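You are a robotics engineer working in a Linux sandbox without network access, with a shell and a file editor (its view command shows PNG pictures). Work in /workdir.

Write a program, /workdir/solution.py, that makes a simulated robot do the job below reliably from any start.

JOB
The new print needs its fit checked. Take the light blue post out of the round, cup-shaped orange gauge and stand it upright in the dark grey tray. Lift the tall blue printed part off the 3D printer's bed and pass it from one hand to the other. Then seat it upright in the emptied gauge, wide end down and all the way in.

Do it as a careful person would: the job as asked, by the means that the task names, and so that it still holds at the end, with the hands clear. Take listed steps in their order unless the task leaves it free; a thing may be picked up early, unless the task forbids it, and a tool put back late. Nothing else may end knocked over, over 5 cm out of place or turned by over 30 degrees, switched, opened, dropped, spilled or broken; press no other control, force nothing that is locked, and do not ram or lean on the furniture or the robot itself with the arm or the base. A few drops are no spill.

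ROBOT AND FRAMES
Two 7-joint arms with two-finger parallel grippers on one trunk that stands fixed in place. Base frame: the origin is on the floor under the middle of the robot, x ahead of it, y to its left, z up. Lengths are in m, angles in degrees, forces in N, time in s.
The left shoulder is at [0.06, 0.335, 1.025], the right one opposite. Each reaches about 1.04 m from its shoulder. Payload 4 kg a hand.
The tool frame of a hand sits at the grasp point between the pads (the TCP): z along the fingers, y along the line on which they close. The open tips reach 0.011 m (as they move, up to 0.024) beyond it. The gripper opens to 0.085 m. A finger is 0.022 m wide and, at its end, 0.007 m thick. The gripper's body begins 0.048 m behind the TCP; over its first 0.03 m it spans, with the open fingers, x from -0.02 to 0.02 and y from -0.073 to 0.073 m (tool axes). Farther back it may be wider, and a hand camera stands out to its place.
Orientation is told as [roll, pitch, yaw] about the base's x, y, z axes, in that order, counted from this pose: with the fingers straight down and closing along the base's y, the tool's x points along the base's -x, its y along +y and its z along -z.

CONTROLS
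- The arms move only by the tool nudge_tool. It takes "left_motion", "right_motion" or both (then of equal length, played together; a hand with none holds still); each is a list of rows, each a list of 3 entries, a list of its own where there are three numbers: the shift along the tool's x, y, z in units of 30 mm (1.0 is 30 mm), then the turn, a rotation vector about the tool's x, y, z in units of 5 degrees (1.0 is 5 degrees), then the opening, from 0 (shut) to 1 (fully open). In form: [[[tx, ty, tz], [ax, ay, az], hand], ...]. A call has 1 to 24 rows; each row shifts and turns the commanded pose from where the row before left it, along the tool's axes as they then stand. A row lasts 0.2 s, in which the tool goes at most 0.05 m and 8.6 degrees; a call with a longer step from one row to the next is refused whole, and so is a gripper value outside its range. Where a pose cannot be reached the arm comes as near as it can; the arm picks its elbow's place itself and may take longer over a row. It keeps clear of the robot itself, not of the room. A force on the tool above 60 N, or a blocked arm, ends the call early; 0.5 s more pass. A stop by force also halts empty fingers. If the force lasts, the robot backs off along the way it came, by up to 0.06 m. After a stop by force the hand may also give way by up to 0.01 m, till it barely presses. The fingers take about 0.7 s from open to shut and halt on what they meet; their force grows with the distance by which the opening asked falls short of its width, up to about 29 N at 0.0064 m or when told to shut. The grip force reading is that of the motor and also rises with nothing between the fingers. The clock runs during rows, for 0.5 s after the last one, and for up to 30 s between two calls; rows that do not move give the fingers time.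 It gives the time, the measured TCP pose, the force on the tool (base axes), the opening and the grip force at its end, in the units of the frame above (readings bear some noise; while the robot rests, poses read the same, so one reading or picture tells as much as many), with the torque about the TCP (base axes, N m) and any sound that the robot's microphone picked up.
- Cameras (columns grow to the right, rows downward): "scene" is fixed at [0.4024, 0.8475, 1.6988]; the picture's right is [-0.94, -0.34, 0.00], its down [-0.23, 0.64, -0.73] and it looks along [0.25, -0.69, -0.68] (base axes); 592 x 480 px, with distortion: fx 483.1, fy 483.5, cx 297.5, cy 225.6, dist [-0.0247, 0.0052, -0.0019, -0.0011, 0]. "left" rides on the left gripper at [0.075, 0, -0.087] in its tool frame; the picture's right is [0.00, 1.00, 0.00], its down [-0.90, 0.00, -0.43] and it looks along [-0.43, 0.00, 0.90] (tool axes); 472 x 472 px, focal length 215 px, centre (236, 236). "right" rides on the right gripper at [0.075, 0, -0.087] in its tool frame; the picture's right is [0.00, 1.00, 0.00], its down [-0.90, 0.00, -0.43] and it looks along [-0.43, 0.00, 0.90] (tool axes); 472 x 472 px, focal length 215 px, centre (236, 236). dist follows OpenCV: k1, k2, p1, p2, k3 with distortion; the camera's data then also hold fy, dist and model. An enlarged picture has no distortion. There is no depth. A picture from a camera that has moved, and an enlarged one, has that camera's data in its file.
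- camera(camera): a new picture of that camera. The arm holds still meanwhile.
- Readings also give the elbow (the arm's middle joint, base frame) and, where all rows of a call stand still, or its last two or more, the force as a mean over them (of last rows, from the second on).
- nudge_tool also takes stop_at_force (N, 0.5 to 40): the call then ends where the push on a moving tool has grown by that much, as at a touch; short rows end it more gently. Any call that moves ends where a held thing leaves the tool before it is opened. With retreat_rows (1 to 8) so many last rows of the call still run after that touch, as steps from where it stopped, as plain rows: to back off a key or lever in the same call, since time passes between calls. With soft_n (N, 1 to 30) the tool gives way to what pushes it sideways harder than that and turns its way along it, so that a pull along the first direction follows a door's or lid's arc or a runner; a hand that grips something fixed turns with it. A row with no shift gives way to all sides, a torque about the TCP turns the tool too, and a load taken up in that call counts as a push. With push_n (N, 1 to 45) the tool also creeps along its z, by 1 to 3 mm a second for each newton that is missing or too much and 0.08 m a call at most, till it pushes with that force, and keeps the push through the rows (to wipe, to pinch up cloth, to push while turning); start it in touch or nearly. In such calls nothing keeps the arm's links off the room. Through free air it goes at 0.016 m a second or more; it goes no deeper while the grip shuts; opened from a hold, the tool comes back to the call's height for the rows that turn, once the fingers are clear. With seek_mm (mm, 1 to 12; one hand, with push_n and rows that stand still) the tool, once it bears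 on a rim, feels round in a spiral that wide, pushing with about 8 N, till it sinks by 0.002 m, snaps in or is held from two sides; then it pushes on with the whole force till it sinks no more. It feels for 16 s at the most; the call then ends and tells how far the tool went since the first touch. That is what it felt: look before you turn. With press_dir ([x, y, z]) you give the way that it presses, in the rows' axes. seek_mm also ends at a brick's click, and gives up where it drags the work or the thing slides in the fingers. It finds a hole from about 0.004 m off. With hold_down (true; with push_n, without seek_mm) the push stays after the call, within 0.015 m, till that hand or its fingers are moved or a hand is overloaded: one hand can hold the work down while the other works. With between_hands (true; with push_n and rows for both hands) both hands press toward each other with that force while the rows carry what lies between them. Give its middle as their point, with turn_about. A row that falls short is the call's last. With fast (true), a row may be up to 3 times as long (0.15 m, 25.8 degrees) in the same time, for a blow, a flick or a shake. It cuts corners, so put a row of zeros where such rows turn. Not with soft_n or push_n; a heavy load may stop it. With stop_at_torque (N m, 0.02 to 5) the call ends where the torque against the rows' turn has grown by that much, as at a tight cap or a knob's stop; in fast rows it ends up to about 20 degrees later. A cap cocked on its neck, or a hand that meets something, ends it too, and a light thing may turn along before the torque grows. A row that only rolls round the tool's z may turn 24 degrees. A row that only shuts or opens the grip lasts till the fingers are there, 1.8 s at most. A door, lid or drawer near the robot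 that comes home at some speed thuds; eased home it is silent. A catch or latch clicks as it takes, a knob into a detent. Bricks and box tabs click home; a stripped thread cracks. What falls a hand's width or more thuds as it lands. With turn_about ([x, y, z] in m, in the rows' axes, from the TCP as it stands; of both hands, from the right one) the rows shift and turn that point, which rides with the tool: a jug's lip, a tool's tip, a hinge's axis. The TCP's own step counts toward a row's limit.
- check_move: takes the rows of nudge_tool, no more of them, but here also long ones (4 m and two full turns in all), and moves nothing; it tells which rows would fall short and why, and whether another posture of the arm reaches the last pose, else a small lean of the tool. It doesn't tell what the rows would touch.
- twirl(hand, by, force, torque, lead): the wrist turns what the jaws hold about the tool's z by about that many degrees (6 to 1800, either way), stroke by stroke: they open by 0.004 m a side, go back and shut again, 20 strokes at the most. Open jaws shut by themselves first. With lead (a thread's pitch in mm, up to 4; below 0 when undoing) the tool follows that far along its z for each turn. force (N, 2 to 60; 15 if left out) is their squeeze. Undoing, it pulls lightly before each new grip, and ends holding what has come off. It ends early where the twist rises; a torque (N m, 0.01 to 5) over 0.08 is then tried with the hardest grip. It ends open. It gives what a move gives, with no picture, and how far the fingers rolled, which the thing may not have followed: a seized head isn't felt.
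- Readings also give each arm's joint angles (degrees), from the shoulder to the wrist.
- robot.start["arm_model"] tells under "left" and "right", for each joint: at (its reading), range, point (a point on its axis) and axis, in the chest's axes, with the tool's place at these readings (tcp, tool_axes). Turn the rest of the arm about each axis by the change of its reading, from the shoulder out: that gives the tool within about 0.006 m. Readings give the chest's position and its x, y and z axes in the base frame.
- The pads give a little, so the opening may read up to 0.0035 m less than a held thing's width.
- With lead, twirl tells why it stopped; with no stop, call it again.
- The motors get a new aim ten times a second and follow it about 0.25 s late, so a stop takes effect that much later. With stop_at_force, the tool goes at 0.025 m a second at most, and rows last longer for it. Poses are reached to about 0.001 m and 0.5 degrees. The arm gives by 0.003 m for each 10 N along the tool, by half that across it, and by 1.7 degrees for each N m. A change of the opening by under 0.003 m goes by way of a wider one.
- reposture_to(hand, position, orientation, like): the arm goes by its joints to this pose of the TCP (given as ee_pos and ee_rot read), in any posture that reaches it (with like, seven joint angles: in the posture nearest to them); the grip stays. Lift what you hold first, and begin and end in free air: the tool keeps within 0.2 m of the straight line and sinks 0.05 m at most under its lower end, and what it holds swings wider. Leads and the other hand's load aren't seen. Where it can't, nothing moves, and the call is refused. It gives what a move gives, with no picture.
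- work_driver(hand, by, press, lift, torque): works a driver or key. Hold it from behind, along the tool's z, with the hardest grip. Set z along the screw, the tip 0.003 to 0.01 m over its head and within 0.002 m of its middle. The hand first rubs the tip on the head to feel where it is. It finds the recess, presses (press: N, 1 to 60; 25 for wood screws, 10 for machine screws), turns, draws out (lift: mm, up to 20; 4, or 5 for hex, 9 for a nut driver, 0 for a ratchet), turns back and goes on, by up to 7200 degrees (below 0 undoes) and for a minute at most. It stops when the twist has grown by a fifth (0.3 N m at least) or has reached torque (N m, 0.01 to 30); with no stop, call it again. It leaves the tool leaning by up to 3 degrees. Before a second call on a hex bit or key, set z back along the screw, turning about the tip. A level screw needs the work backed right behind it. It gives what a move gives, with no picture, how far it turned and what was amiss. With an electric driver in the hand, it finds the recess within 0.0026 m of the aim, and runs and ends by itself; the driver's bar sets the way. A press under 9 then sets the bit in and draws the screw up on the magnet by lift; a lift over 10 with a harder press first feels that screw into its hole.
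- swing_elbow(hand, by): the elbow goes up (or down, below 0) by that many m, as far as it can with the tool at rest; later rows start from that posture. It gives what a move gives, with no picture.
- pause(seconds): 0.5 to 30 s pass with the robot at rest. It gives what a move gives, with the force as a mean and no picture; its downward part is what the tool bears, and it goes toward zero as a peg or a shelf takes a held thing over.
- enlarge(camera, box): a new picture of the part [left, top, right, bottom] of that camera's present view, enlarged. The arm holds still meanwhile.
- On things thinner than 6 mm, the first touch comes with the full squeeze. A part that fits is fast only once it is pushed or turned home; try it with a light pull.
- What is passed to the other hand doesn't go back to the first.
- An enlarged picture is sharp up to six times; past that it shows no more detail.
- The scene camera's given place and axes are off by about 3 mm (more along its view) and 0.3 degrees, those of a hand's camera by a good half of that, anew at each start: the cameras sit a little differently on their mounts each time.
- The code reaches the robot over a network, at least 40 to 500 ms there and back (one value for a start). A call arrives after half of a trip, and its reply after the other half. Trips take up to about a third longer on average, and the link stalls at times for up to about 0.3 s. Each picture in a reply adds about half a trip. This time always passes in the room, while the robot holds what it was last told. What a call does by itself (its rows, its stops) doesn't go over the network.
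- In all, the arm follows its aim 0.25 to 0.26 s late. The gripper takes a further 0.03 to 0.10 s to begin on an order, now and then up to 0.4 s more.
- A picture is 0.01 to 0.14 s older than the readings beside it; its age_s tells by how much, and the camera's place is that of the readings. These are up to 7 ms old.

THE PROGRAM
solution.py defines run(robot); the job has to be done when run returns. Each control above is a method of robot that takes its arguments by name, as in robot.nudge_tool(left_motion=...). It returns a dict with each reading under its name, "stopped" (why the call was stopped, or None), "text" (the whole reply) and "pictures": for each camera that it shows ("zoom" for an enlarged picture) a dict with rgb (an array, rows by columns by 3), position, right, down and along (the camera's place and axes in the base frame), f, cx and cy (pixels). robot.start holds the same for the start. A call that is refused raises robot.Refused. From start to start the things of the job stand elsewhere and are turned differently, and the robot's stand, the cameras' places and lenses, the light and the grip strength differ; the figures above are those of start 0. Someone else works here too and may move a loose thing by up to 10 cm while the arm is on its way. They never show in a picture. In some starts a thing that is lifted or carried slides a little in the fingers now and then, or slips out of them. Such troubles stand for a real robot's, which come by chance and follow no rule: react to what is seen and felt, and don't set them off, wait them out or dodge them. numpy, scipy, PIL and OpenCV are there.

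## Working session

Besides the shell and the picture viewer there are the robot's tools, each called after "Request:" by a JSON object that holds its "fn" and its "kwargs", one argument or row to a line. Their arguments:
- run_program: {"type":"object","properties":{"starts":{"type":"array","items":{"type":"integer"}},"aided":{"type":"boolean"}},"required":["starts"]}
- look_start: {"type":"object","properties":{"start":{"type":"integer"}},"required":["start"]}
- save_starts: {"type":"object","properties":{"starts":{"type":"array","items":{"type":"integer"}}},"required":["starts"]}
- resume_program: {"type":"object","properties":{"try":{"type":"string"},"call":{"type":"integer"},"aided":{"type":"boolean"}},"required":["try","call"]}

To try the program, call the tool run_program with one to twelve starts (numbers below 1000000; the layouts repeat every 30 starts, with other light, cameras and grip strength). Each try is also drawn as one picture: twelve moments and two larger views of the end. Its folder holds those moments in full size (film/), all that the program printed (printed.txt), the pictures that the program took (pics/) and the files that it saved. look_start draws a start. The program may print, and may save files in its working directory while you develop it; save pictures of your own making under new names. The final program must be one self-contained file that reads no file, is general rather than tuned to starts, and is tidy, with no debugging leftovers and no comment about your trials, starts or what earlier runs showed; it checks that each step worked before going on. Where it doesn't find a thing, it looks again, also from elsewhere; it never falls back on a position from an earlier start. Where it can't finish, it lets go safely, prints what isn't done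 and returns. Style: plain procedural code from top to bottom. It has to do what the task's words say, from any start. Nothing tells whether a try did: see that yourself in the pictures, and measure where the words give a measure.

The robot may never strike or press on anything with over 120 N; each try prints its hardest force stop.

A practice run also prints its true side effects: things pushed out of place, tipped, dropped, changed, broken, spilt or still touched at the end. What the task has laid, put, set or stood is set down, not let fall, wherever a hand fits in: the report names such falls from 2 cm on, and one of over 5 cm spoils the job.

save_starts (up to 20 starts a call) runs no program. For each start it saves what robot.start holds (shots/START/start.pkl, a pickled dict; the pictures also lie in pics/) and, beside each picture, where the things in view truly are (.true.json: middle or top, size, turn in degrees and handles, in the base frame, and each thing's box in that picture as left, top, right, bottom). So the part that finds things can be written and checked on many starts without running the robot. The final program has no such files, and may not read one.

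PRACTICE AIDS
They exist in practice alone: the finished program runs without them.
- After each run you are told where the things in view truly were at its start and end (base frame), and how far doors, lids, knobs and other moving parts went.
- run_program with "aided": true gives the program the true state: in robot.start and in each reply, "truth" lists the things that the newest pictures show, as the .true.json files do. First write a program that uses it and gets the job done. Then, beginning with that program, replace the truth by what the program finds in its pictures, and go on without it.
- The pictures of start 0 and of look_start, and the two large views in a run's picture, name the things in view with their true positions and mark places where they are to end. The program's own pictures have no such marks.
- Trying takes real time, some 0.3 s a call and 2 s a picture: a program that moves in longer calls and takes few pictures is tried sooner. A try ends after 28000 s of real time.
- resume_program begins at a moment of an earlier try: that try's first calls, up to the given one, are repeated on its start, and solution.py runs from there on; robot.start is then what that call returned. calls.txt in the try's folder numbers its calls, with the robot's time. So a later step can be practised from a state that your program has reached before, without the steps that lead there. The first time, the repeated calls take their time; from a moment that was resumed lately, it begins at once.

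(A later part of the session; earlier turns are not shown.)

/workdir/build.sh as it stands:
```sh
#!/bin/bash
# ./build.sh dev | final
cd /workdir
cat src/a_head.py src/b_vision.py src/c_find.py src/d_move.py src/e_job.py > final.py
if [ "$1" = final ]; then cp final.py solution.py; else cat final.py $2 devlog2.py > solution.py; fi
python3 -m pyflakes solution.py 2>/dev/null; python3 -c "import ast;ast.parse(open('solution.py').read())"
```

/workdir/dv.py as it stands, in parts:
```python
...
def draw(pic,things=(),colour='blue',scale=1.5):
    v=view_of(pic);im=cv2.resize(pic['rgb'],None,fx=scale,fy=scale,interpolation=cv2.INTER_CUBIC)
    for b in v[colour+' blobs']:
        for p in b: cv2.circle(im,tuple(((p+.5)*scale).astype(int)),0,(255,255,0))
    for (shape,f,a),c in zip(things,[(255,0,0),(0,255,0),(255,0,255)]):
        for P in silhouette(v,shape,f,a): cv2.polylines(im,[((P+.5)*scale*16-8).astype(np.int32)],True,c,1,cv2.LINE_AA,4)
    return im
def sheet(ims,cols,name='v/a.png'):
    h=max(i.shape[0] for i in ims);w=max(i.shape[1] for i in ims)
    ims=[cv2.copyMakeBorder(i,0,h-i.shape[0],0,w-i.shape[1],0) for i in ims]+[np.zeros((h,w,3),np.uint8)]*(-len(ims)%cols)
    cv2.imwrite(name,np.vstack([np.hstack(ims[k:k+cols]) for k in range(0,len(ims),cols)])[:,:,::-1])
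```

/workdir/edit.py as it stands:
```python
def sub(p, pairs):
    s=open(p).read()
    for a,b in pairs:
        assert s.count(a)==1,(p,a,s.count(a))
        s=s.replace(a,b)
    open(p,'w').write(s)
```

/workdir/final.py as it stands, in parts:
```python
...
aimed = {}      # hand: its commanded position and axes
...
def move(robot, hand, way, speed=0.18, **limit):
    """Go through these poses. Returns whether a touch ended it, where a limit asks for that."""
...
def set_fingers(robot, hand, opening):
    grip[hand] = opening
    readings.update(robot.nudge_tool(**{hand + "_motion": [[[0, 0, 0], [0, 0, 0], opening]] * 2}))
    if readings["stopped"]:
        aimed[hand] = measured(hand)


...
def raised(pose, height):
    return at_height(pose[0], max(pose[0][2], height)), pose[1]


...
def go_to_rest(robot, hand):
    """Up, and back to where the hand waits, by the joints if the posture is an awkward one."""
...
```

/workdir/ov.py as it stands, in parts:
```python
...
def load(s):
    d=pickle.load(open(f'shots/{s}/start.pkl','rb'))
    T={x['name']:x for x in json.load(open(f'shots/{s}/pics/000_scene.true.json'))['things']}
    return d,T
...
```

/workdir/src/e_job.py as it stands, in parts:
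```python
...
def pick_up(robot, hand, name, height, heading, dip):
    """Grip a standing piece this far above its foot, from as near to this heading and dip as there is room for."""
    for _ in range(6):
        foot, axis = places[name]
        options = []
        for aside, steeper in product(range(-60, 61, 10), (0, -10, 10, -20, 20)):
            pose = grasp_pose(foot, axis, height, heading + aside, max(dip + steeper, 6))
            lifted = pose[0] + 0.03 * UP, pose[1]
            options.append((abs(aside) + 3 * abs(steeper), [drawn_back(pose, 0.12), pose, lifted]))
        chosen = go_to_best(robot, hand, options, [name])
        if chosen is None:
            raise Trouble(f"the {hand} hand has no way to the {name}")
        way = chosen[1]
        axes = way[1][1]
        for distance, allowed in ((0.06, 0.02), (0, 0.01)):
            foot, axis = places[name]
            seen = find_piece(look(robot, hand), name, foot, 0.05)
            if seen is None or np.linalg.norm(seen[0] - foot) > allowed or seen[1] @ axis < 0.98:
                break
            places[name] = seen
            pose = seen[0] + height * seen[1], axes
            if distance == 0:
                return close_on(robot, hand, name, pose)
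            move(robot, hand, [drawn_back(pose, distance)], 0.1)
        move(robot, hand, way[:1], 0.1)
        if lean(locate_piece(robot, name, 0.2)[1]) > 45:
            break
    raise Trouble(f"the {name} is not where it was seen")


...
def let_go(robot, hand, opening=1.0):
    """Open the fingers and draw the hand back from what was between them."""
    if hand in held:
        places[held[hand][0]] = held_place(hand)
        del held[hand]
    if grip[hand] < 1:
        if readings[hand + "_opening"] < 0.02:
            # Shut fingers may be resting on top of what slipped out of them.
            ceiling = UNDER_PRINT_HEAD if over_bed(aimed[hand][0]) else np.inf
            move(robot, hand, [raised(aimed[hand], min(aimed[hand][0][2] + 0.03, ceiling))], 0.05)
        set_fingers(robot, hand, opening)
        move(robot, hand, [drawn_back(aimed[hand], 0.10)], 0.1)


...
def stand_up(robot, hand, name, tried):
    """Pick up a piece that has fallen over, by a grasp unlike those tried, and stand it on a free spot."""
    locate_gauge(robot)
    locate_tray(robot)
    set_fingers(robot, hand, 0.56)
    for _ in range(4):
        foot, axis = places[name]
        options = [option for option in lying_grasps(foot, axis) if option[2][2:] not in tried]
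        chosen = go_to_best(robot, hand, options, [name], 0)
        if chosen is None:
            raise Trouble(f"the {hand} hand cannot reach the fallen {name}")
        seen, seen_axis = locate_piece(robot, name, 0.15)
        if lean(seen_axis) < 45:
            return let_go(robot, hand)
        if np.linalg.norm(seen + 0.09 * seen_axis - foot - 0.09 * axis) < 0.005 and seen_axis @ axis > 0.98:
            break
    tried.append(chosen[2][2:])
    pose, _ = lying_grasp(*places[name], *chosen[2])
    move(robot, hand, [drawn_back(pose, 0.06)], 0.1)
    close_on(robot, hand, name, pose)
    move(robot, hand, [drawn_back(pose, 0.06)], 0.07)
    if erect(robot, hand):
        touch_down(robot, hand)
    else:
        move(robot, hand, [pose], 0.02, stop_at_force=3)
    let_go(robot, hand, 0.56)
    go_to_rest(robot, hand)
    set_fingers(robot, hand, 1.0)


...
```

Request:
{"fn": "run_program", "kwargs": {
  "starts": [109,110,111,112,113,114,115,116,117,118,119,120]
}}

```text
start 109: the program ran to its end; ended at 150 s after 164 calls; force stops 0; side effects: none; picture: runs/024_start109/film.png
truly, at the start (base frame, m): light blue printed post middle [0.655, 0.23, 0.975], turned 45.0 degrees; finished parts tray middle [0.691, 0.535, 0.914], turned 67.0 degrees; blue printed part middle [0.988, 0.021, 1.058], turned 45.0 degrees; orange flange gauge middle [0.655, 0.23, 0.915], turned 45.0 degrees; near touch panel middle [0.365, 0.579, 0.919], turned 49.0 degrees; laptop middle [0.668, -0.26, 0.91], turned 45.0 degrees; rubber stamp middle [0.371, -0.378, 0.939], turned 45.0 degrees
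truly, at the end (base frame, m): light blue printed post middle [0.683, 0.53, 0.973], turned 82.0 degrees; finished parts tray middle [0.691, 0.535, 0.914], turned 67.0 degrees; blue printed part middle [0.648, 0.234, 0.975], turned 10.0 degrees; orange flange gauge middle [0.648, 0.234, 0.915], turned 45.0 degrees; laptop middle [0.668, -0.26, 0.91], turned 45.0 degrees; rubber stamp middle [0.371, -0.378, 0.939], turned 45.0 degrees; near touch panel middle [0.365, 0.579, 0.919], turned 49.0 degrees
truly, parts that move: print bed slides from 0 (shut) to 170 (open) mm: 0 at the start, 0 to 0 on the way, 0 at the end; left airtight box clip turns from 0 (shut) to 95 (open) degrees: 0 at the start, 0 to 0 on the way, 0 at the end; near touch panel stop button slides from 0 (shut) to 5 (open) mm: -0 at the start, -0 to -0 on the way, -0 at the end; right airtight box clip turns from 0 (shut) to 95 (open) degrees: 0 at the start, 0 to 0 on the way, 0 at the end; gantry cable chain slides from 0 (shut) to 85 (open) mm: 0 at the start, 0 to 0.1 on the way, 0.1 at the end; print head slides from 0 (shut) to 110 (open) mm: 0 at the start, 0 to 0 on the way, 0 at the end; printer gantry slides from 0 (shut) to 168 (open) mm: 0 at the start, 0 to 0.1 on the way, 0.1 at the end; bed cable chain slides from 0 (shut) to 85 (open) mm: 0 at the start, 0 to 0 on the way, 0 at the end
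The post stands in the tray and the part is seated in the gauge.

start 110: the program ran to its end; ended at 133 s after 162 calls; force stops 0; side effects: none; picture: runs/024_start110/film.png
truly, at the start (base frame, m): light blue printed post middle [0.596, 0.172, 0.975], turned 45.0 degrees; finished parts tray middle [0.745, 0.289, 0.914], turned 65.0 degrees; blue printed part middle [0.952, -0.015, 1.058], turned 45.0 degrees; orange flange gauge middle [0.596, 0.172, 0.915], turned 45.0 degrees; rubber stamp middle [0.336, -0.414, 0.939], turned 45.0 degrees; laptop middle [0.633, -0.296, 0.91], turned 45.0 degrees; near touch panel middle [0.329, 0.544, 0.919], turned 49.0 degrees
truly, at the end (base frame, m): light blue printed post middle [0.738, 0.299, 0.973], turned 69.0 degrees; finished parts tray middle [0.745, 0.289, 0.914], turned 65.0 degrees; blue printed part middle [0.59, 0.179, 0.975], turned 9.0 degrees; orange flange gauge middle [0.59, 0.179, 0.915], turned 45.0 degrees; laptop middle [0.633, -0.296, 0.91], turned 45.0 degrees; near touch panel middle [0.329, 0.544, 0.919], turned 49.0 degrees; rubber stamp middle [0.336, -0.414, 0.939], turned 45.0 degrees
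truly, parts that move: print bed slides from 0 (shut) to 170 (open) mm: 0 at the start, 0 to 0 on the way, -0 at the end; left airtight box clip turns from 0 (shut) to 95 (open) degrees: 0 at the start, 0 to 0 on the way, 0 at the end; gantry cable chain slides from 0 (shut) to 85 (open) mm: 0 at the start, 0 to 0 on the way, 0 at the end; bed cable chain slides from 0 (shut) to 85 (open) mm: 0 at the start, 0 to 0 on the way, -0 at the end; print head slides from 0 (shut) to 110 (open) mm: 0 at the start, 0 to 0 on the way, 0 at the end; printer gantry slides from 0 (shut) to 168 (open) mm: 0 at the start, 0 to 0.1 on the way, 0.1 at the end; head cable chain slides from 0 (shut) to 55 (open) mm: 0 at the start, 0 to 0 on the way, 0 at the end
The post stands in the tray and the part is seated in the gauge.

start 111: the program ran to its end; ended at 145 s after 162 calls; force stops 0; side effects: none; picture: runs/024_start111/film.png
truly, at the start (base frame, m): light blue printed post middle [0.686, 0.262, 0.975], turned 45.0 degrees; finished parts tray middle [0.781, 0.497, 0.914], turned -68.0 degrees; blue printed part middle [0.988, 0.021, 1.058], turned 45.0 degrees; orange flange gauge middle [0.687, 0.262, 0.915], turned 45.0 degrees; near touch panel middle [0.365, 0.579, 0.919], turned 49.0 degrees; rubber stamp middle [0.371, -0.378, 0.939], turned 45.0 degrees
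truly, at the end (base frame, m): light blue printed post middle [0.782, 0.498, 0.973], turned 74.0 degrees; finished parts tray middle [0.781, 0.497, 0.914], turned -68.0 degrees; blue printed part middle [0.683, 0.268, 0.975], turned 8.0 degrees; orange flange gauge middle [0.683, 0.268, 0.915], turned 44.0 degrees; laptop middle [0.668, -0.26, 0.91], turned 45.0 degrees; rubber stamp middle [0.371, -0.378, 0.939], turned 45.0 degrees; near touch panel middle [0.365, 0.579, 0.919], turned 49.0 degrees
truly, parts that move: print bed slides from 0 (shut) to 170 (open) mm: 0 at the start, 0 to 0 on the way, 0 at the end; bed cable chain slides from 0 (shut) to 85 (open) mm: 0 at the start, 0 to 0 on the way, 0 at the end; gantry cable chain slides from 0 (shut) to 85 (open) mm: 0 at the start, 0 to 0 on the way, 0 at the end; left airtight box clip turns from 0 (shut) to 95 (open) degrees: 0 at the start, 0 to 0 on the way, 0 at the end; near touch panel stop button slides from 0 (shut) to 5 (open) mm: -0 at the start, -0 to -0 on the way, -0 at the end; print head slides from 0 (shut) to 110 (open) mm: 0 at the start, 0 to 0 on the way, 0 at the end; printer gantry slides from 0 (shut) to 168 (open) mm: 0 at the start, 0 to 0.1 on the way, 0.1 at the end; head cable chain slides from 0 (shut) to 55 (open) mm: 0 at the start, 0 to 0 on the way, 0 at the end
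The post stands in the tray and the part is seated in the gauge.

start 112: the program ran to its end; ended at 141 s after 166 calls; force stops 0; side effects: none; picture: runs/024_start112/film.png
truly, at the start (base frame, m): light blue printed post middle [0.615, 0.191, 0.975], turned 45.0 degrees; finished parts tray middle [0.859, 0.368, 0.914], turned -52.0 degrees; blue printed part middle [0.952, -0.015, 1.058], turned 45.0 degrees; orange flange gauge middle [0.615, 0.191, 0.915], turned 45.0 degrees; rubber stamp middle [0.336, -0.414, 0.939], turned 45.0 degrees
truly, at the end (base frame, m): light blue printed post middle [0.855, 0.367, 0.973], turned 72.0 degrees; finished parts tray middle [0.859, 0.368, 0.914], turned -52.0 degrees; blue printed part middle [0.611, 0.196, 0.975], turned 8.0 degrees; orange flange gauge middle [0.611, 0.196, 0.915], turned 44.0 degrees; laptop middle [0.633, -0.296, 0.91], turned 45.0 degrees; near touch panel middle [0.329, 0.544, 0.919], turned 49.0 degrees; rubber stamp middle [0.336, -0.414, 0.939], turned 45.0 degrees
truly, parts that move: print bed slides from 0 (shut) to 170 (open) mm: 0 at the start, 0 to 0 on the way, -0 at the end; gantry cable chain slides from 0 (shut) to 85 (open) mm: 0 at the start, 0 to 0 on the way, 0 at the end; left airtight box clip turns from 0 (shut) to 95 (open) degrees: 0 at the start, 0 to 0 on the way, 0 at the end; bed cable chain slides from 0 (shut) to 85 (open) mm: 0 at the start, 0 to 0 on the way, 0 at the end; print head slides from 0 (shut) to 110 (open) mm: 0 at the start, 0 to 0 on the way, 0 at the end; printer gantry slides from 0 (shut) to 168 (open) mm: 0 at the start, 0 to 0.1 on the way, 0.1 at the end; head cable chain slides from 0 (shut) to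 55 (open) mm: 0 at the start, 0 to 0 on the way, 0 at the end
The post stands in the tray and the part is seated in the gauge.

start 113: the program ran to its end; ended at 145 s after 166 calls; force stops 0; side effects: none; picture: runs/024_start113/film.png
truly, at the start (base frame, m): light blue printed post middle [0.58, 0.156, 0.975], turned 45.0 degrees; finished parts tray middle [0.739, 0.347, 0.914], turned -72.0 degrees; blue printed part middle [0.952, -0.015, 1.058], turned 45.0 degrees; orange flange gauge middle [0.581, 0.156, 0.915], turned 45.0 degrees; rubber stamp middle [0.336, -0.414, 0.939], turned 45.0 degrees; laptop middle [0.633, -0.296, 0.91], turned 45.0 degrees; near touch panel middle [0.329, 0.544, 0.919], turned 49.0 degrees
truly, at the end (base frame, m): light blue printed post middle [0.743, 0.351, 0.973], turned 79.0 degrees; finished parts tray middle [0.739, 0.347, 0.914], turned -72.0 degrees; blue printed part middle [0.578, 0.161, 0.975], turned 13.0 degrees; orange flange gauge middle [0.578, 0.161, 0.915], turned 45.0 degrees; laptop middle [0.633, -0.296, 0.91], turned 45.0 degrees; near touch panel middle [0.329, 0.544, 0.919], turned 49.0 degrees; rubber stamp middle [0.336, -0.414, 0.939], turned 45.0 degrees
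truly, parts that move: left airtight box clip turns from 0 (shut) to 95 (open) degrees: 0 at the start, 0 to 0 on the way, 0 at the end; print bed slides from 0 (shut) to 170 (open) mm: 0 at the start, 0 to 0 on the way, 0 at the end; gantry cable chain slides from 0 (shut) to 85 (open) mm: 0 at the start, 0 to 0.1 on the way, 0.1 at the end; near touch panel stop button slides from 0 (shut) to 5 (open) mm: -0 at the start, -0 to -0 on the way, -0 at the end; print head slides from 0 (shut) to 110 (open) mm: 0 at the start, 0 to 0 on the way, 0 at the end; printer gantry slides from 0 (shut) to 168 (open) mm: 0 at the start, 0 to 0.1 on the way, 0.1 at the end; bed cable chain slides from 0 (shut) to 85 (open) mm: 0 at the start, 0 to 0 on the way, 0 at the end; head cable chain slides from 0 (shut) to 55 (open) mm: 0 at the start, 0 to 0 on the way, 0 at the end
The post stands in the tray and the part is seated in the gauge.

start 114: the program ran to its end; ended at 151 s after 158 calls; force stops 0; side effects: none; picture: runs/024_start114/film.png
truly, at the start (base frame, m): light blue printed post middle [0.729, 0.261, 0.975], turned 45.0 degrees; finished parts tray middle [0.887, 0.343, 0.914], turned 62.0 degrees; blue printed part middle [0.952, -0.015, 1.058], turned 45.0 degrees; orange flange gauge middle [0.729, 0.261, 0.915], turned 45.0 degrees; rubber stamp middle [0.336, -0.414, 0.939], turned 45.0 degrees; laptop middle [0.633, -0.296, 0.91], turned 45.0 degrees
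truly, at the end (base frame, m): light blue printed post middle [0.887, 0.352, 0.973], turned 63.0 degrees; finished parts tray middle [0.887, 0.343, 0.914], turned 62.0 degrees; blue printed part middle [0.725, 0.269, 0.975], turned 8.0 degrees; orange flange gauge middle [0.725, 0.269, 0.915], turned 45.0 degrees; laptop middle [0.633, -0.296, 0.91], turned 45.0 degrees; near touch panel middle [0.329, 0.544, 0.919], turned 49.0 degrees; rubber stamp middle [0.336, -0.414, 0.939], turned 45.0 degrees
truly, parts that move: print bed slides from 0 (shut) to 170 (open) mm: 0 at the start, 0 to 0 on the way, 0 at the end; gantry cable chain slides from 0 (shut) to 85 (open) mm: 0 at the start, 0 to 0.1 on the way, 0.1 at the end; left airtight box clip turns from 0 (shut) to 95 (open) degrees: 0 at the start, 0 to 0 on the way, 0 at the end; print head slides from 0 (shut) to 110 (open) mm: 0 at the start, 0 to 0 on the way, 0 at the end; bed cable chain slides from 0 (shut) to 85 (open) mm: 0 at the start, 0 to 0 on the way, 0 at the end; printer gantry slides from 0 (shut) to 168 (open) mm: 0 at the start, 0 to 0.1 on the way, 0.1 at the end; head cable chain slides from 0 (shut) to 55 (open) mm: 0 at the start, 0 to 0 on the way, 0 at the end
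The post stands in the tray and the part is seated in the gauge.

start 115: the program ran to its end; ended at 172 s after 172 calls; force stops 0; side effects: none; picture: runs/024_start115/film.png
truly, at the start (base frame, m): light blue printed post middle [0.564, 0.281, 0.975], turned 45.0 degrees; finished parts tray middle [0.842, 0.581, 0.914], turned 56.0 degrees; blue printed part middle [0.882, 0.056, 1.058], turned 45.0 degrees; orange flange gauge middle [0.564, 0.281, 0.915], turned 45.0 degrees; laptop middle [0.562, -0.225, 0.91], turned 45.0 degrees; rubber stamp middle [0.265, -0.343, 0.939], turned 45.0 degrees; near touch panel middle [0.259, 0.615, 0.919], turned 49.0 degrees; laptop lid middle [0.715, -0.378, 1.026], turned to 128.1 degrees (shut 0.0, open 135.0)
truly, at the end (base frame, m): light blue printed post middle [0.834, 0.566, 0.973], turned 78.0 degrees; finished parts tray middle [0.842, 0.581, 0.914], turned 56.0 degrees; blue printed part middle [0.559, 0.286, 0.975], turned 19.0 degrees; orange flange gauge middle [0.559, 0.286, 0.915], turned 45.0 degrees; laptop middle [0.562, -0.225, 0.91], turned 45.0 degrees; rubber stamp middle [0.265, -0.343, 0.939], turned 45.0 degrees; laptop lid middle [0.715, -0.378, 1.026], turned to 128.1 degrees (shut 0.0, open 135.0); job card middle [0.375, -0.431, 0.901], turned 135.0 degrees
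truly, parts that move: laptop lid turns from 0 (shut) to 135 (open) degrees: 128.1 at the start, 128.1 to 128.1 on the way, 128.1 at the end; print bed slides from 0 (shut) to 170 (open) mm: 0 at the start, 0 to 0 on the way, 0 at the end; bed cable chain slides from 0 (shut) to 85 (open) mm: 0 at the start, 0 to 0 on the way, 0 at the end; gantry cable chain slides from 0 (shut) to 85 (open) mm: 0 at the start, 0 to 0.1 on the way, 0.1 at the end; left airtight box clip turns from 0 (shut) to 95 (open) degrees: 0 at the start, 0 to 0 on the way, 0 at the end; print head slides from 0 (shut) to 110 (open) mm: 0 at the start, 0 to 0 on the way, 0 at the end; printer gantry slides from 0 (shut) to 168 (open) mm: 0 at the start, 0 to 0.1 on the way, 0.1 at the end; head cable chain slides from 0 (shut) to 55 (open) mm: 0 at the start, 0 to 0 on the way, 0 at the end
The post stands in the tray and the part is seated in the gauge.

start 116: the program ran to its end; ended at 159 s after 164 calls; force stops 0; side effects: none; picture: runs/024_start116/film.png
truly, at the start (base frame, m): light blue printed post middle [0.614, 0.261, 0.975], turned 45.0 degrees; finished parts tray middle [0.698, 0.504, 0.914], turned -154.0 degrees; blue printed part middle [0.917, 0.021, 1.058], turned 45.0 degrees; orange flange gauge middle [0.615, 0.261, 0.915], turned 45.0 degrees; laptop middle [0.598, -0.26, 0.91], turned 45.0 degrees; near touch panel middle [0.294, 0.579, 0.919], turned 49.0 degrees
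truly, at the end (base frame, m): light blue printed post middle [0.7, 0.507, 0.973], turned 77.0 degrees; finished parts tray middle [0.698, 0.504, 0.914], turned -154.0 degrees; blue printed part middle [0.609, 0.267, 0.975], turned 12.0 degrees; orange flange gauge middle [0.61, 0.267, 0.915], turned 45.0 degrees; laptop middle [0.598, -0.26, 0.91], turned 45.0 degrees; rubber stamp middle [0.3, -0.378, 0.939], turned 45.0 degrees; near touch panel middle [0.294, 0.579, 0.919], turned 49.0 degrees
truly, parts that move: print bed slides from 0 (shut) to 170 (open) mm: 0 at the start, 0 to 0 on the way, -0 at the end; bed cable chain slides from 0 (shut) to 85 (open) mm: 0 at the start, 0 to 0 on the way, -0 at the end; gantry cable chain slides from 0 (shut) to 85 (open) mm: 0 at the start, 0 to 0.1 on the way, 0.1 at the end; left airtight box clip turns from 0 (shut) to 95 (open) degrees: 0 at the start, 0 to 0 on the way, 0 at the end; near touch panel stop button slides from 0 (shut) to 5 (open) mm: -0 at the start, -0 to -0 on the way, -0 at the end; print head slides from 0 (shut) to 110 (open) mm: 0 at the start, 0 to 0 on the way, 0 at the end; printer gantry slides from 0 (shut) to 168 (open) mm: 0 at the start, 0 to 0.1 on the way, 0.1 at the end; head cable chain slides from 0 (shut) to 55 (open) mm: 0 at the start, 0 to 0 on the way, 0 at the end
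The post stands in the tray and the part is seated in the gauge.

start 117: the program ran to its end; ended at 257 s after 246 calls; force stops 0; side effects: none; picture: runs/024_start117/film.png
truly, at the start (base frame, m): light blue printed post middle [0.708, 0.281, 0.975], turned 45.0 degrees; finished parts tray middle [0.67, 0.493, 0.914], turned -90.0 degrees; blue printed part middle [0.917, 0.021, 1.058], turned 45.0 degrees; orange flange gauge middle [0.709, 0.281, 0.915], turned 45.0 degrees; laptop middle [0.598, -0.26, 0.91], turned 45.0 degrees
truly, at the end (base frame, m): light blue printed post middle [0.675, 0.491, 0.973], turned 76.0 degrees; finished parts tray middle [0.67, 0.493, 0.914], turned -90.0 degrees; blue printed part middle [0.704, 0.289, 0.975], turned 16.0 degrees; orange flange gauge middle [0.704, 0.289, 0.915], turned 45.0 degrees; laptop middle [0.598, -0.26, 0.91], turned 45.0 degrees; rubber stamp middle [0.3, -0.378, 0.939], turned 45.0 degrees; near touch panel middle [0.294, 0.579, 0.919], turned 49.0 degrees
truly, parts that move: print bed slides from 0 (shut) to 170 (open) mm: 0 at the start, 0 to 0 on the way, -0 at the end; gantry cable chain slides from 0 (shut) to 85 (open) mm: 0 at the start, 0 to 0.1 on the way, 0.1 at the end; print head slides from 0 (shut) to 110 (open) mm: 0 at the start, 0 to 0 on the way, 0 at the end; left airtight box clip turns from 0 (shut) to 95 (open) degrees: 0 at the start, 0 to 0 on the way, 0 at the end; printer gantry slides from 0 (shut) to 168 (open) mm: 0 at the start, 0 to 0.2 on the way, 0.2 at the end; bed cable chain slides from 0 (shut) to 85 (open) mm: 0 at the start, 0 to 0 on the way, 0 at the end; head cable chain slides from 0 (shut) to 55 (open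) mm: 0 at the start, 0 to 0 on the way, 0 at the end
Trying to pass the part from hand to hand: the part slipped out of the left hand
While clearing the hands: the left arm did not get through: stopped in row 1 (left hand): the held thing left the tool; the commanded pose is now the measured one
Trying to pass the part from hand to hand: the part is not where it was seen
The post stands in the tray and the part is seated in the gauge.

start 118: the program ran to its end; ended at 184 s after 160 calls; force stops 0; side effects: none; picture: runs/024_start118/film.png
truly, at the start (base frame, m): light blue printed post middle [0.607, 0.182, 0.975], turned 45.0 degrees; finished parts tray middle [0.673, 0.353, 0.914], turned 124.0 degrees; blue printed part middle [0.952, -0.015, 1.058], turned 45.0 degrees; orange flange gauge middle [0.607, 0.182, 0.915], turned 45.0 degrees; near touch panel middle [0.329, 0.544, 0.919], turned 49.0 degrees; rubber stamp middle [0.336, -0.414, 0.939], turned 45.0 degrees; laptop middle [0.633, -0.296, 0.91], turned 45.0 degrees
truly, at the end (base frame, m): light blue printed post middle [0.678, 0.358, 0.973], turned 72.0 degrees; finished parts tray middle [0.673, 0.353, 0.914], turned 124.0 degrees; blue printed part middle [0.604, 0.188, 0.975], turned 10.0 degrees; orange flange gauge middle [0.604, 0.188, 0.915], turned 45.0 degrees; laptop middle [0.633, -0.296, 0.91], turned 45.0 degrees; near touch panel middle [0.329, 0.544, 0.919], turned 49.0 degrees; rubber stamp middle [0.336, -0.414, 0.939], turned 45.0 degrees
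truly, parts that move: print bed slides from 0 (shut) to 170 (open) mm: 0 at the start, 0 to 0 on the way, 0 at the end; left airtight box clip turns from 0 (shut) to 95 (open) degrees: 0 at the start, 0 to 0 on the way, 0 at the end; near touch panel stop button slides from 0 (shut) to 5 (open) mm: -0 at the start, -0 to -0 on the way, -0 at the end; gantry cable chain slides from 0 (shut) to 85 (open) mm: 0 at the start, 0 to 0.1 on the way, 0.1 at the end; print head slides from 0 (shut) to 110 (open) mm: 0 at the start, 0 to 0 on the way, 0 at the end; printer gantry slides from 0 (shut) to 168 (open) mm: 0 at the start, 0 to 0.1 on the way, 0.1 at the end; bed cable chain slides from 0 (shut) to 85 (open) mm: 0 at the start, 0 to 0 on the way, 0 at the end; head cable chain slides from 0 (shut) to 55 (open) mm: 0 at the start, 0 to 0 on the way, 0 at the end
The post stands in the tray and the part is seated in the gauge.

start 119: the program ran to its end; ended at 151 s after 160 calls; force stops 0; side effects: none; picture: runs/024_start119/film.png
truly, at the start (base frame, m): light blue printed post middle [0.682, 0.328, 0.975], turned 45.0 degrees; finished parts tray middle [0.796, 0.575, 0.914], turned -16.0 degrees; blue printed part middle [0.952, 0.056, 1.058], turned 45.0 degrees; orange flange gauge middle [0.682, 0.328, 0.915], turned 45.0 degrees; near touch panel middle [0.329, 0.615, 0.919], turned 49.0 degrees; laptop middle [0.633, -0.225, 0.91], turned 45.0 degrees; near touch panel stop button middle [0.35, 0.739, 0.951], slid to -0.0 (shut 0.0, open 0.005); rubber stamp middle [0.336, -0.343, 0.939], turned 45.0 degrees
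truly, at the end (base frame, m): light blue printed post middle [0.788, 0.573, 0.973], turned 74.0 degrees; finished parts tray middle [0.796, 0.575, 0.914], turned -16.0 degrees; blue printed part middle [0.677, 0.334, 0.975], turned 15.0 degrees; orange flange gauge middle [0.678, 0.334, 0.915], turned 46.0 degrees; laptop middle [0.633, -0.225, 0.91], turned 45.0 degrees; rubber stamp middle [0.336, -0.343, 0.939], turned 45.0 degrees; job card middle [0.445, -0.431, 0.901], turned 135.0 degrees; near touch panel middle [0.329, 0.615, 0.919], turned 49.0 degrees
truly, parts that move: near touch panel stop button slides from 0 (shut) to 5 (open) mm: -0 at the start, -0 to -0 on the way, -0 at the end; print bed slides from 0 (shut) to 170 (open) mm: 0 at the start, 0 to 0 on the way, 0 at the end; bed cable chain slides from 0 (shut) to 85 (open) mm: 0 at the start, 0 to 0 on the way, 0 at the end; gantry cable chain slides from 0 (shut) to 85 (open) mm: 0 at the start, 0 to 0.1 on the way, 0.1 at the end; left airtight box clip turns from 0 (shut) to 95 (open) degrees: 0 at the start, 0 to 0 on the way, 0 at the end; print head slides from 0 (shut) to 110 (open) mm: 0 at the start, 0 to 0 on the way, 0 at the end; printer gantry slides from 0 (shut) to 168 (open) mm: 0 at the start, 0 to 0.1 on the way, 0.1 at the end; head cable chain slides from 0 (shut) to 55 (open) mm: 0 at the start, 0 to 0 on the way, 0 at the end
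The post stands in the tray and the part is seated in the gauge.

start 120: the program ran to its end; ended at 189 s after 162 calls; force stops 0; side effects: none; picture: runs/024_start120/film.png
truly, at the start (base frame, m): light blue printed post middle [0.594, 0.24, 0.975], turned 45.0 degrees; finished parts tray middle [0.79, 0.439, 0.914], turned -8.0 degrees; blue printed part middle [0.917, 0.021, 1.058], turned 45.0 degrees; orange flange gauge middle [0.594, 0.24, 0.915], turned 45.0 degrees; laptop middle [0.598, -0.26, 0.91], turned 45.0 degrees
truly, at the end (base frame, m): light blue printed post middle [0.787, 0.439, 0.973], turned 73.0 degrees; finished parts tray middle [0.79, 0.439, 0.914], turned -8.0 degrees; blue printed part middle [0.587, 0.244, 0.975], turned 13.0 degrees; orange flange gauge middle [0.587, 0.244, 0.915], turned 45.0 degrees; laptop middle [0.598, -0.26, 0.91], turned 45.0 degrees; rubber stamp middle [0.3, -0.378, 0.939], turned 45.0 degrees; near touch panel middle [0.294, 0.579, 0.919], turned 49.0 degrees
truly, parts that move: print bed slides from 0 (shut) to 170 (open) mm: 0 at the start, 0 to 0 on the way, 0 at the end; left airtight box clip turns from 0 (shut) to 95 (open) degrees: 0 at the start, 0 to 0 on the way, 0 at the end; gantry cable chain slides from 0 (shut) to 85 (open) mm: 0 at the start, 0 to 0.1 on the way, 0.1 at the end; bed cable chain slides from 0 (shut) to 85 (open) mm: 0 at the start, 0 to 0 on the way, 0 at the end; print head slides from 0 (shut) to 110 (open) mm: 0 at the start, 0 to 0 on the way, 0 at the end; printer gantry slides from 0 (shut) to 168 (open) mm: 0 at the start, 0 to 0.1 on the way, 0.1 at the end; head cable chain slides from 0 (shut) to 55 (open) mm: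 0 at the start, 0 to 0 on the way, 0 at the end; near touch panel stop button slides from 0 (shut) to 5 (open) mm: -0 at the start, -0 to -0 on the way, -0 at the end
The post stands in the tray and the part is seated in the gauge.
```

View /workdir/runs/024_start117/film.png

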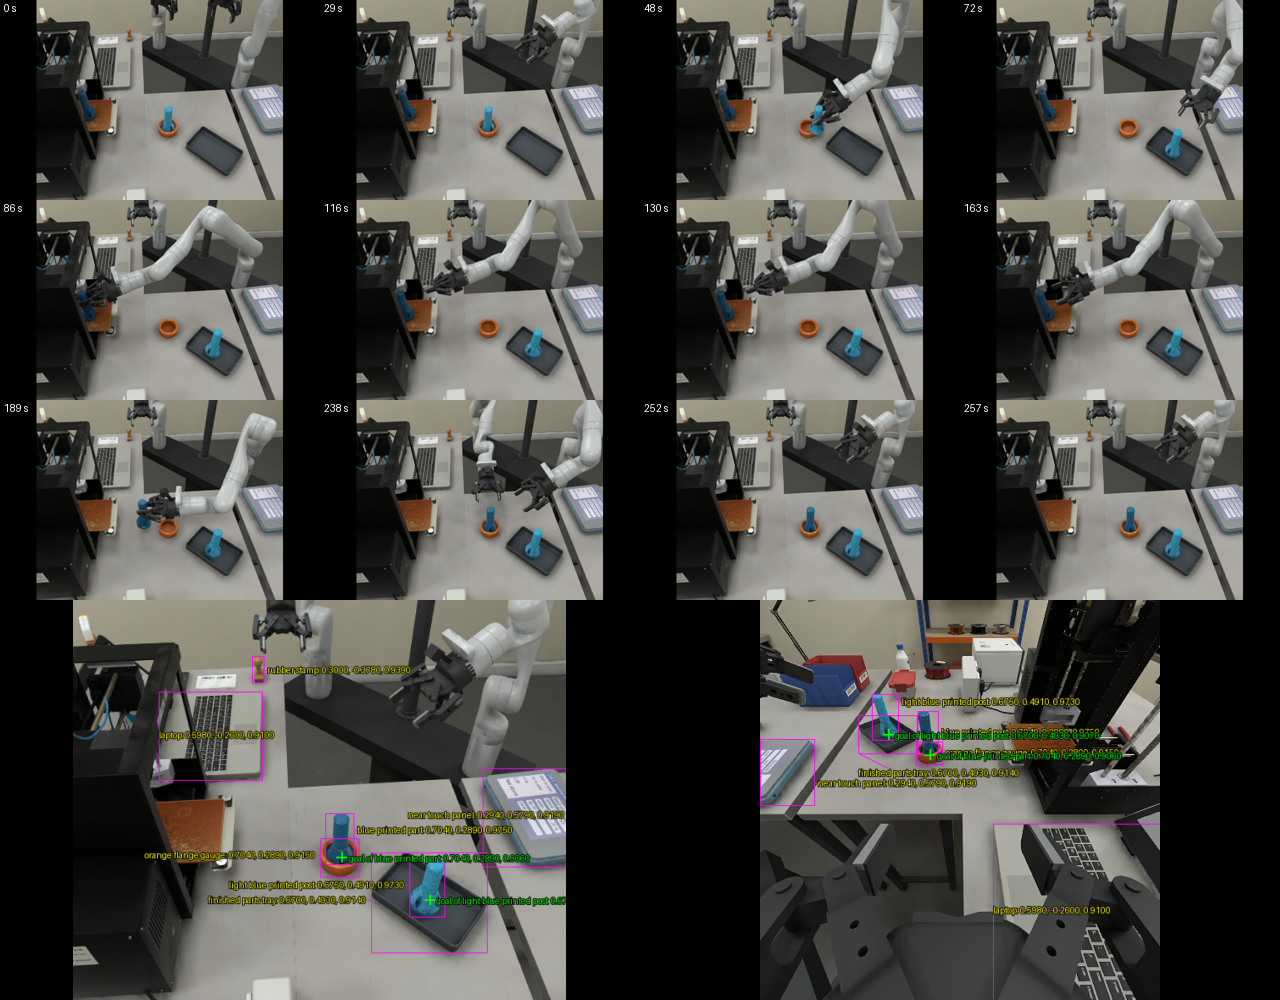

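```bash
cd /workdir; sed -n 70,175p runs/024_start117/calls.txt | cut -c1-170 | grep -v "camera\|check_move"; ls runs/024_start117/pics | grep png | tr '\n' ' '
```

```text
72 90.2 s nudge_tool
74 91.8 s nudge_tool
75 93.1 s nudge_tool
77 98.0 s nudge_tool
82 104.2 s nudge_tool
84 106.0 s nudge_tool
86 108.5 s nudge_tool
91 111.9 s nudge_tool
93 113.9 s nudge_tool
95 115.6 s nudge_tool
100 119.3 s nudge_tool
102 121.1 s nudge_tool
104 122.9 s nudge_tool
109 126.6 s nudge_tool
111 128.4 s nudge_tool
113 130.1 s nudge_tool
118 133.5 s nudge_tool
120 135.2 s nudge_tool
122 137.0 s nudge_tool
127 140.6 s nudge_tool
129 142.4 s nudge_tool
131 144.2 s nudge_tool
135 148.1 s nudge_tool
136 150.1 s nudge_tool
137 152.0 s nudge_tool
139 154.9 s nudge_tool
144 161.2 s nudge_tool
146 163.1 s nudge_tool
148 166.2 s nudge_tool
150 168.2 s nudge_tool
158 173.1 s nudge_tool
160 174.7 s nudge_tool
162 176.4 s nudge_tool
164 178.1 s nudge_tool
166 179.8 s nudge_tool
168 181.5 s nudge_tool
171 183.4 s nudge_tool
173 185.1 s nudge_tool
175 186.6 s nudge_tool
000_left.png 000_right.png 000_scene.png 005_scene.png 006_right.png 007_left.png 008_scene.png 009_right.png 010_left.png 011_scene.png 012_right.png 013_left.png 014_scene.png 015_right.png 016_left.png 020_left.png 022_left.png 025_left.png 027_scene.png 028_left.png 029_right.png 032_left.png 034_left.png 037_left.png 039_left.png 042_left.png 044_left.png 046_left.png 047_scene.png 048_left.png 049_right.png 051_left.png 055_scene.png 056_right.png 057_left.png 058_scene.png 059_right.png 060_left.png 061_scene.png 062_right.png 063_left.png 067_left.png 069_left.png 071_left.png 074_scene.png 075_left.png 076_right.png 077_scene.png 078_left.png 079_right.png 082_left.png 089_scene.png 090_right.png 091_left.png 095_left.png 097_left.png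 099_scene.png 100_right.png 101_left.png 104_left.png 106_left.png 109_scene.png 110_right.png 111_left.png 114_left.png 116_left.png 119_scene.png 120_right.png 121_left.png 124_left.png 126_left.png 129_scene.png 130_right.png 131_left.png 134_left.png 136_left.png 138_scene.png 139_right.png 140_left.png 143_left.png 145_left.png 147_scene.png 148_right.png 149_left.png 156_scene.png 157_right.png 158_left.png 161_left.png 163_left.png 166_left.png 168_scene.png 169_left.png 170_right.png 171_scene.png 172_left.png 173_right.png 176_left.png 178_left.png 180_left.png 182_left.png 185_left.png 187_left.png 190_left.png 192_left.png 194_left.png 197_left.png 199_left.png 202_left.png 203_right.png 205_left.png 206_right.png 208_right.png 215_scene.png 216_right.png 217_left.png 220_right.png 222_right.png 224_right.png 225_scene.png 226_right.png 227_left.png 228_right.png 229_left.png 243_right.png 247_scene.png 248_right.png 249_left.png 250_scene.png 251_right.png 252_left.png 257_scene.png 258_right.png 259_left.png 260_scene.png 261_right.png 262_left.png 263_scene.png 264_right.png 265_left.png 266_scene.png 267_right.png 268_left.png 
```

```bash
cd /workdir && cat > dp.py <<'EOF'
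exec(open('dv.py').read())
import json
def pic(run,name):
    p=json.load(open(f'{run}/pics/{name}.json'));p['rgb']=cv2.imread(f'{run}/pics/{name}.png')[:,:,::-1].copy();return p
EOF
cat runs/024_start117/pics/097_left.json; echo; python3 - <<'EOF'
exec(open('/workdir/dp.py').read())
run='runs/024_start117'
sheet([draw(pic(run,n),scale=1) for n in ('067_left','069_left','082_left','089_scene','095_left','097_left','161_left','163_left')],4)
EOF
```

```text
{"position": [0.8029, 0.0856, 1.1901], "right": [-0.4964, -0.8681, -0.0038], "down": [-0.5039, 0.2917, -0.8131], "along": [0.7068, -0.4017, -0.5822], "f": 215.4, "cx": 236.0, "cy": 236.0, "age_s": 0.023}
```

View /workdir/v/a.png

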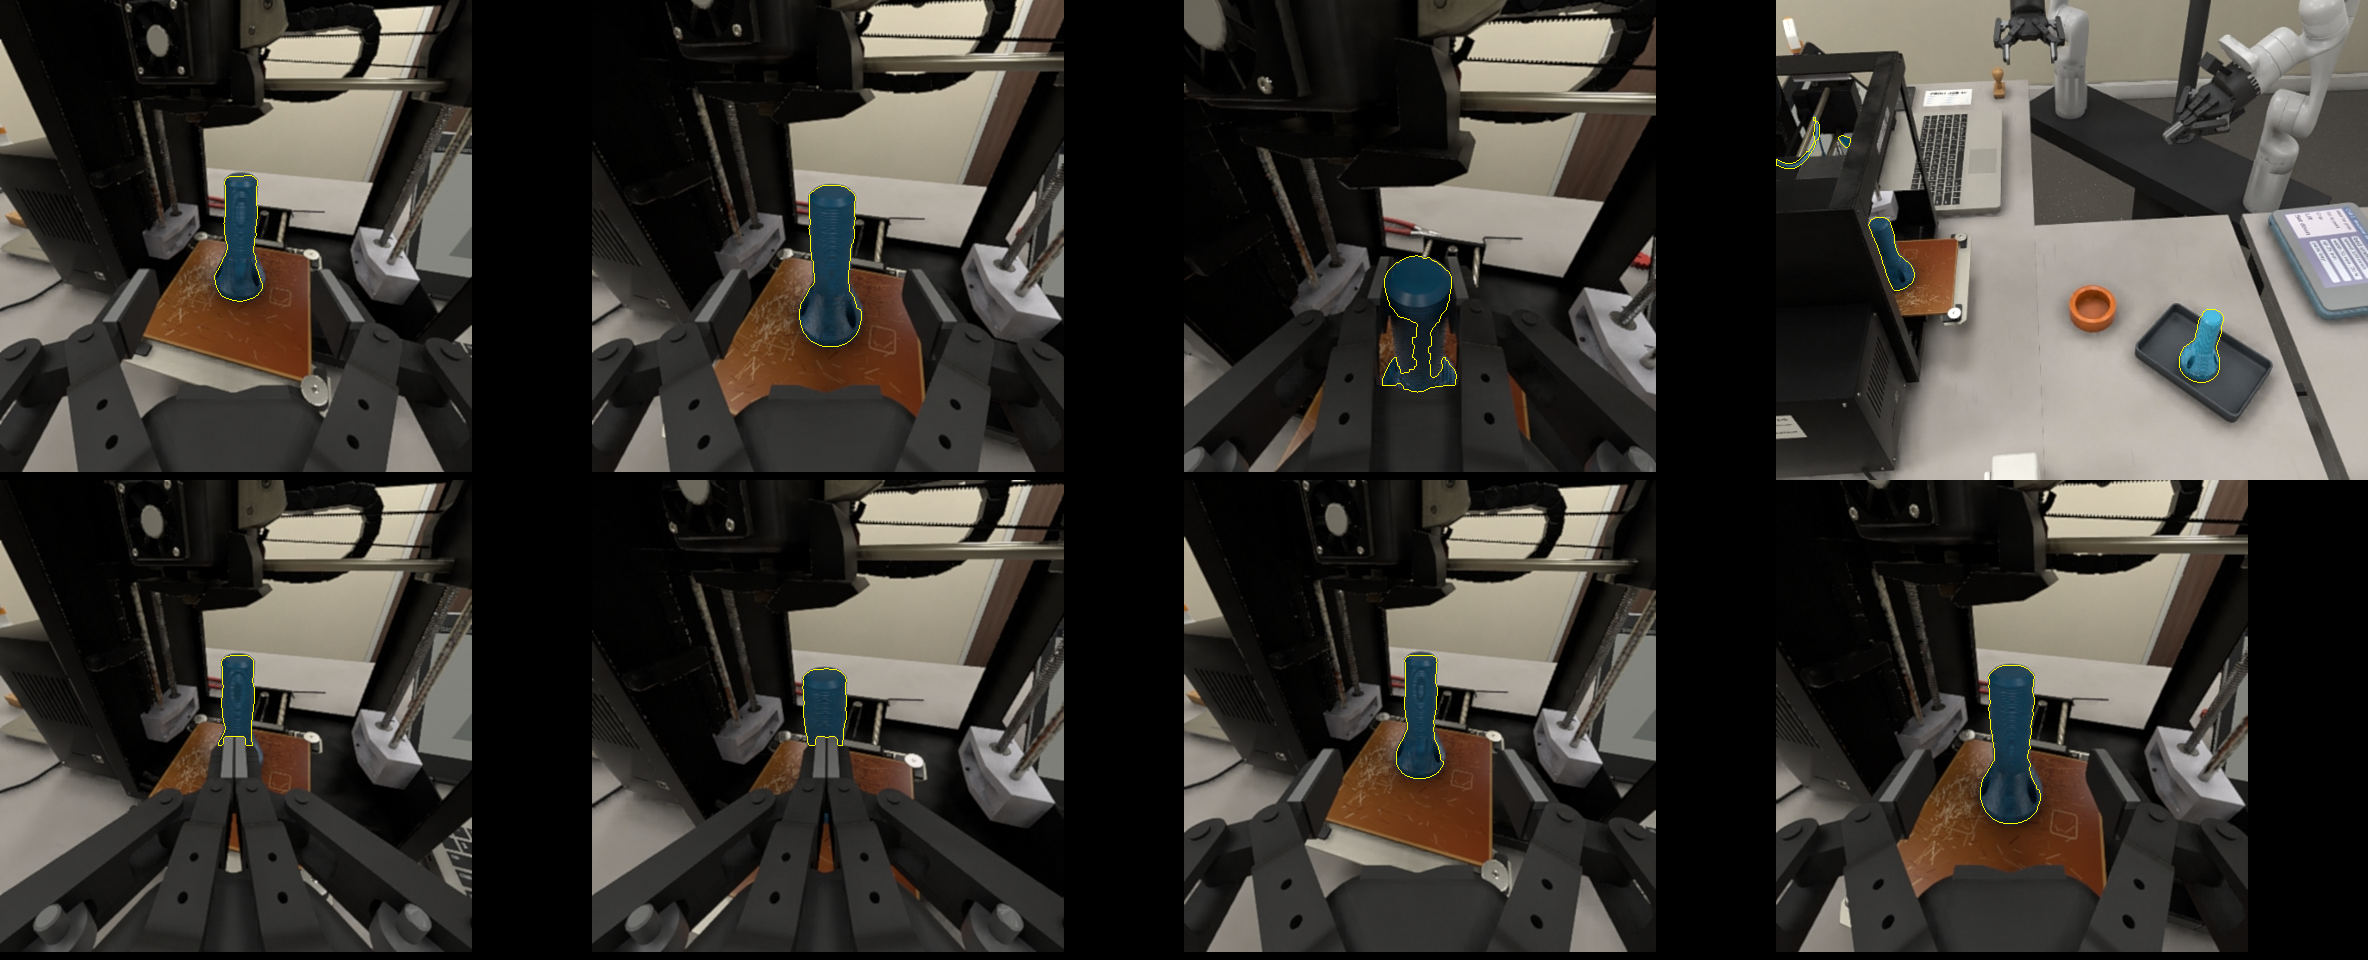

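```bash
cd /workdir && python3 - <<'EOF'
from edit import sub
sub('src/e_job.py',[
('''            move(robot, hand, [raised(aimed[hand], min(aimed[hand][0][2] + 0.03, ceiling))], 0.05)
''','''            move(robot, hand, [raised(aimed[hand], min(aimed[hand][0][2] + 0.03, ceiling))], 0.025, stop_at_force=8)
'''),
('''there is room for."""
    for _ in range(6):
''','''there is room for."""
    set_fingers(robot, hand, 1.0)
    for _ in range(6):
'''),
('''    go_to_rest(robot, hand)
    set_fingers(robot, hand, 1.0)
''','''    go_to_rest(robot, hand)
''')])
EOF
./build.sh dev; grep -n '.\{121,\}' src/*.py
```

```text
(no output)
```

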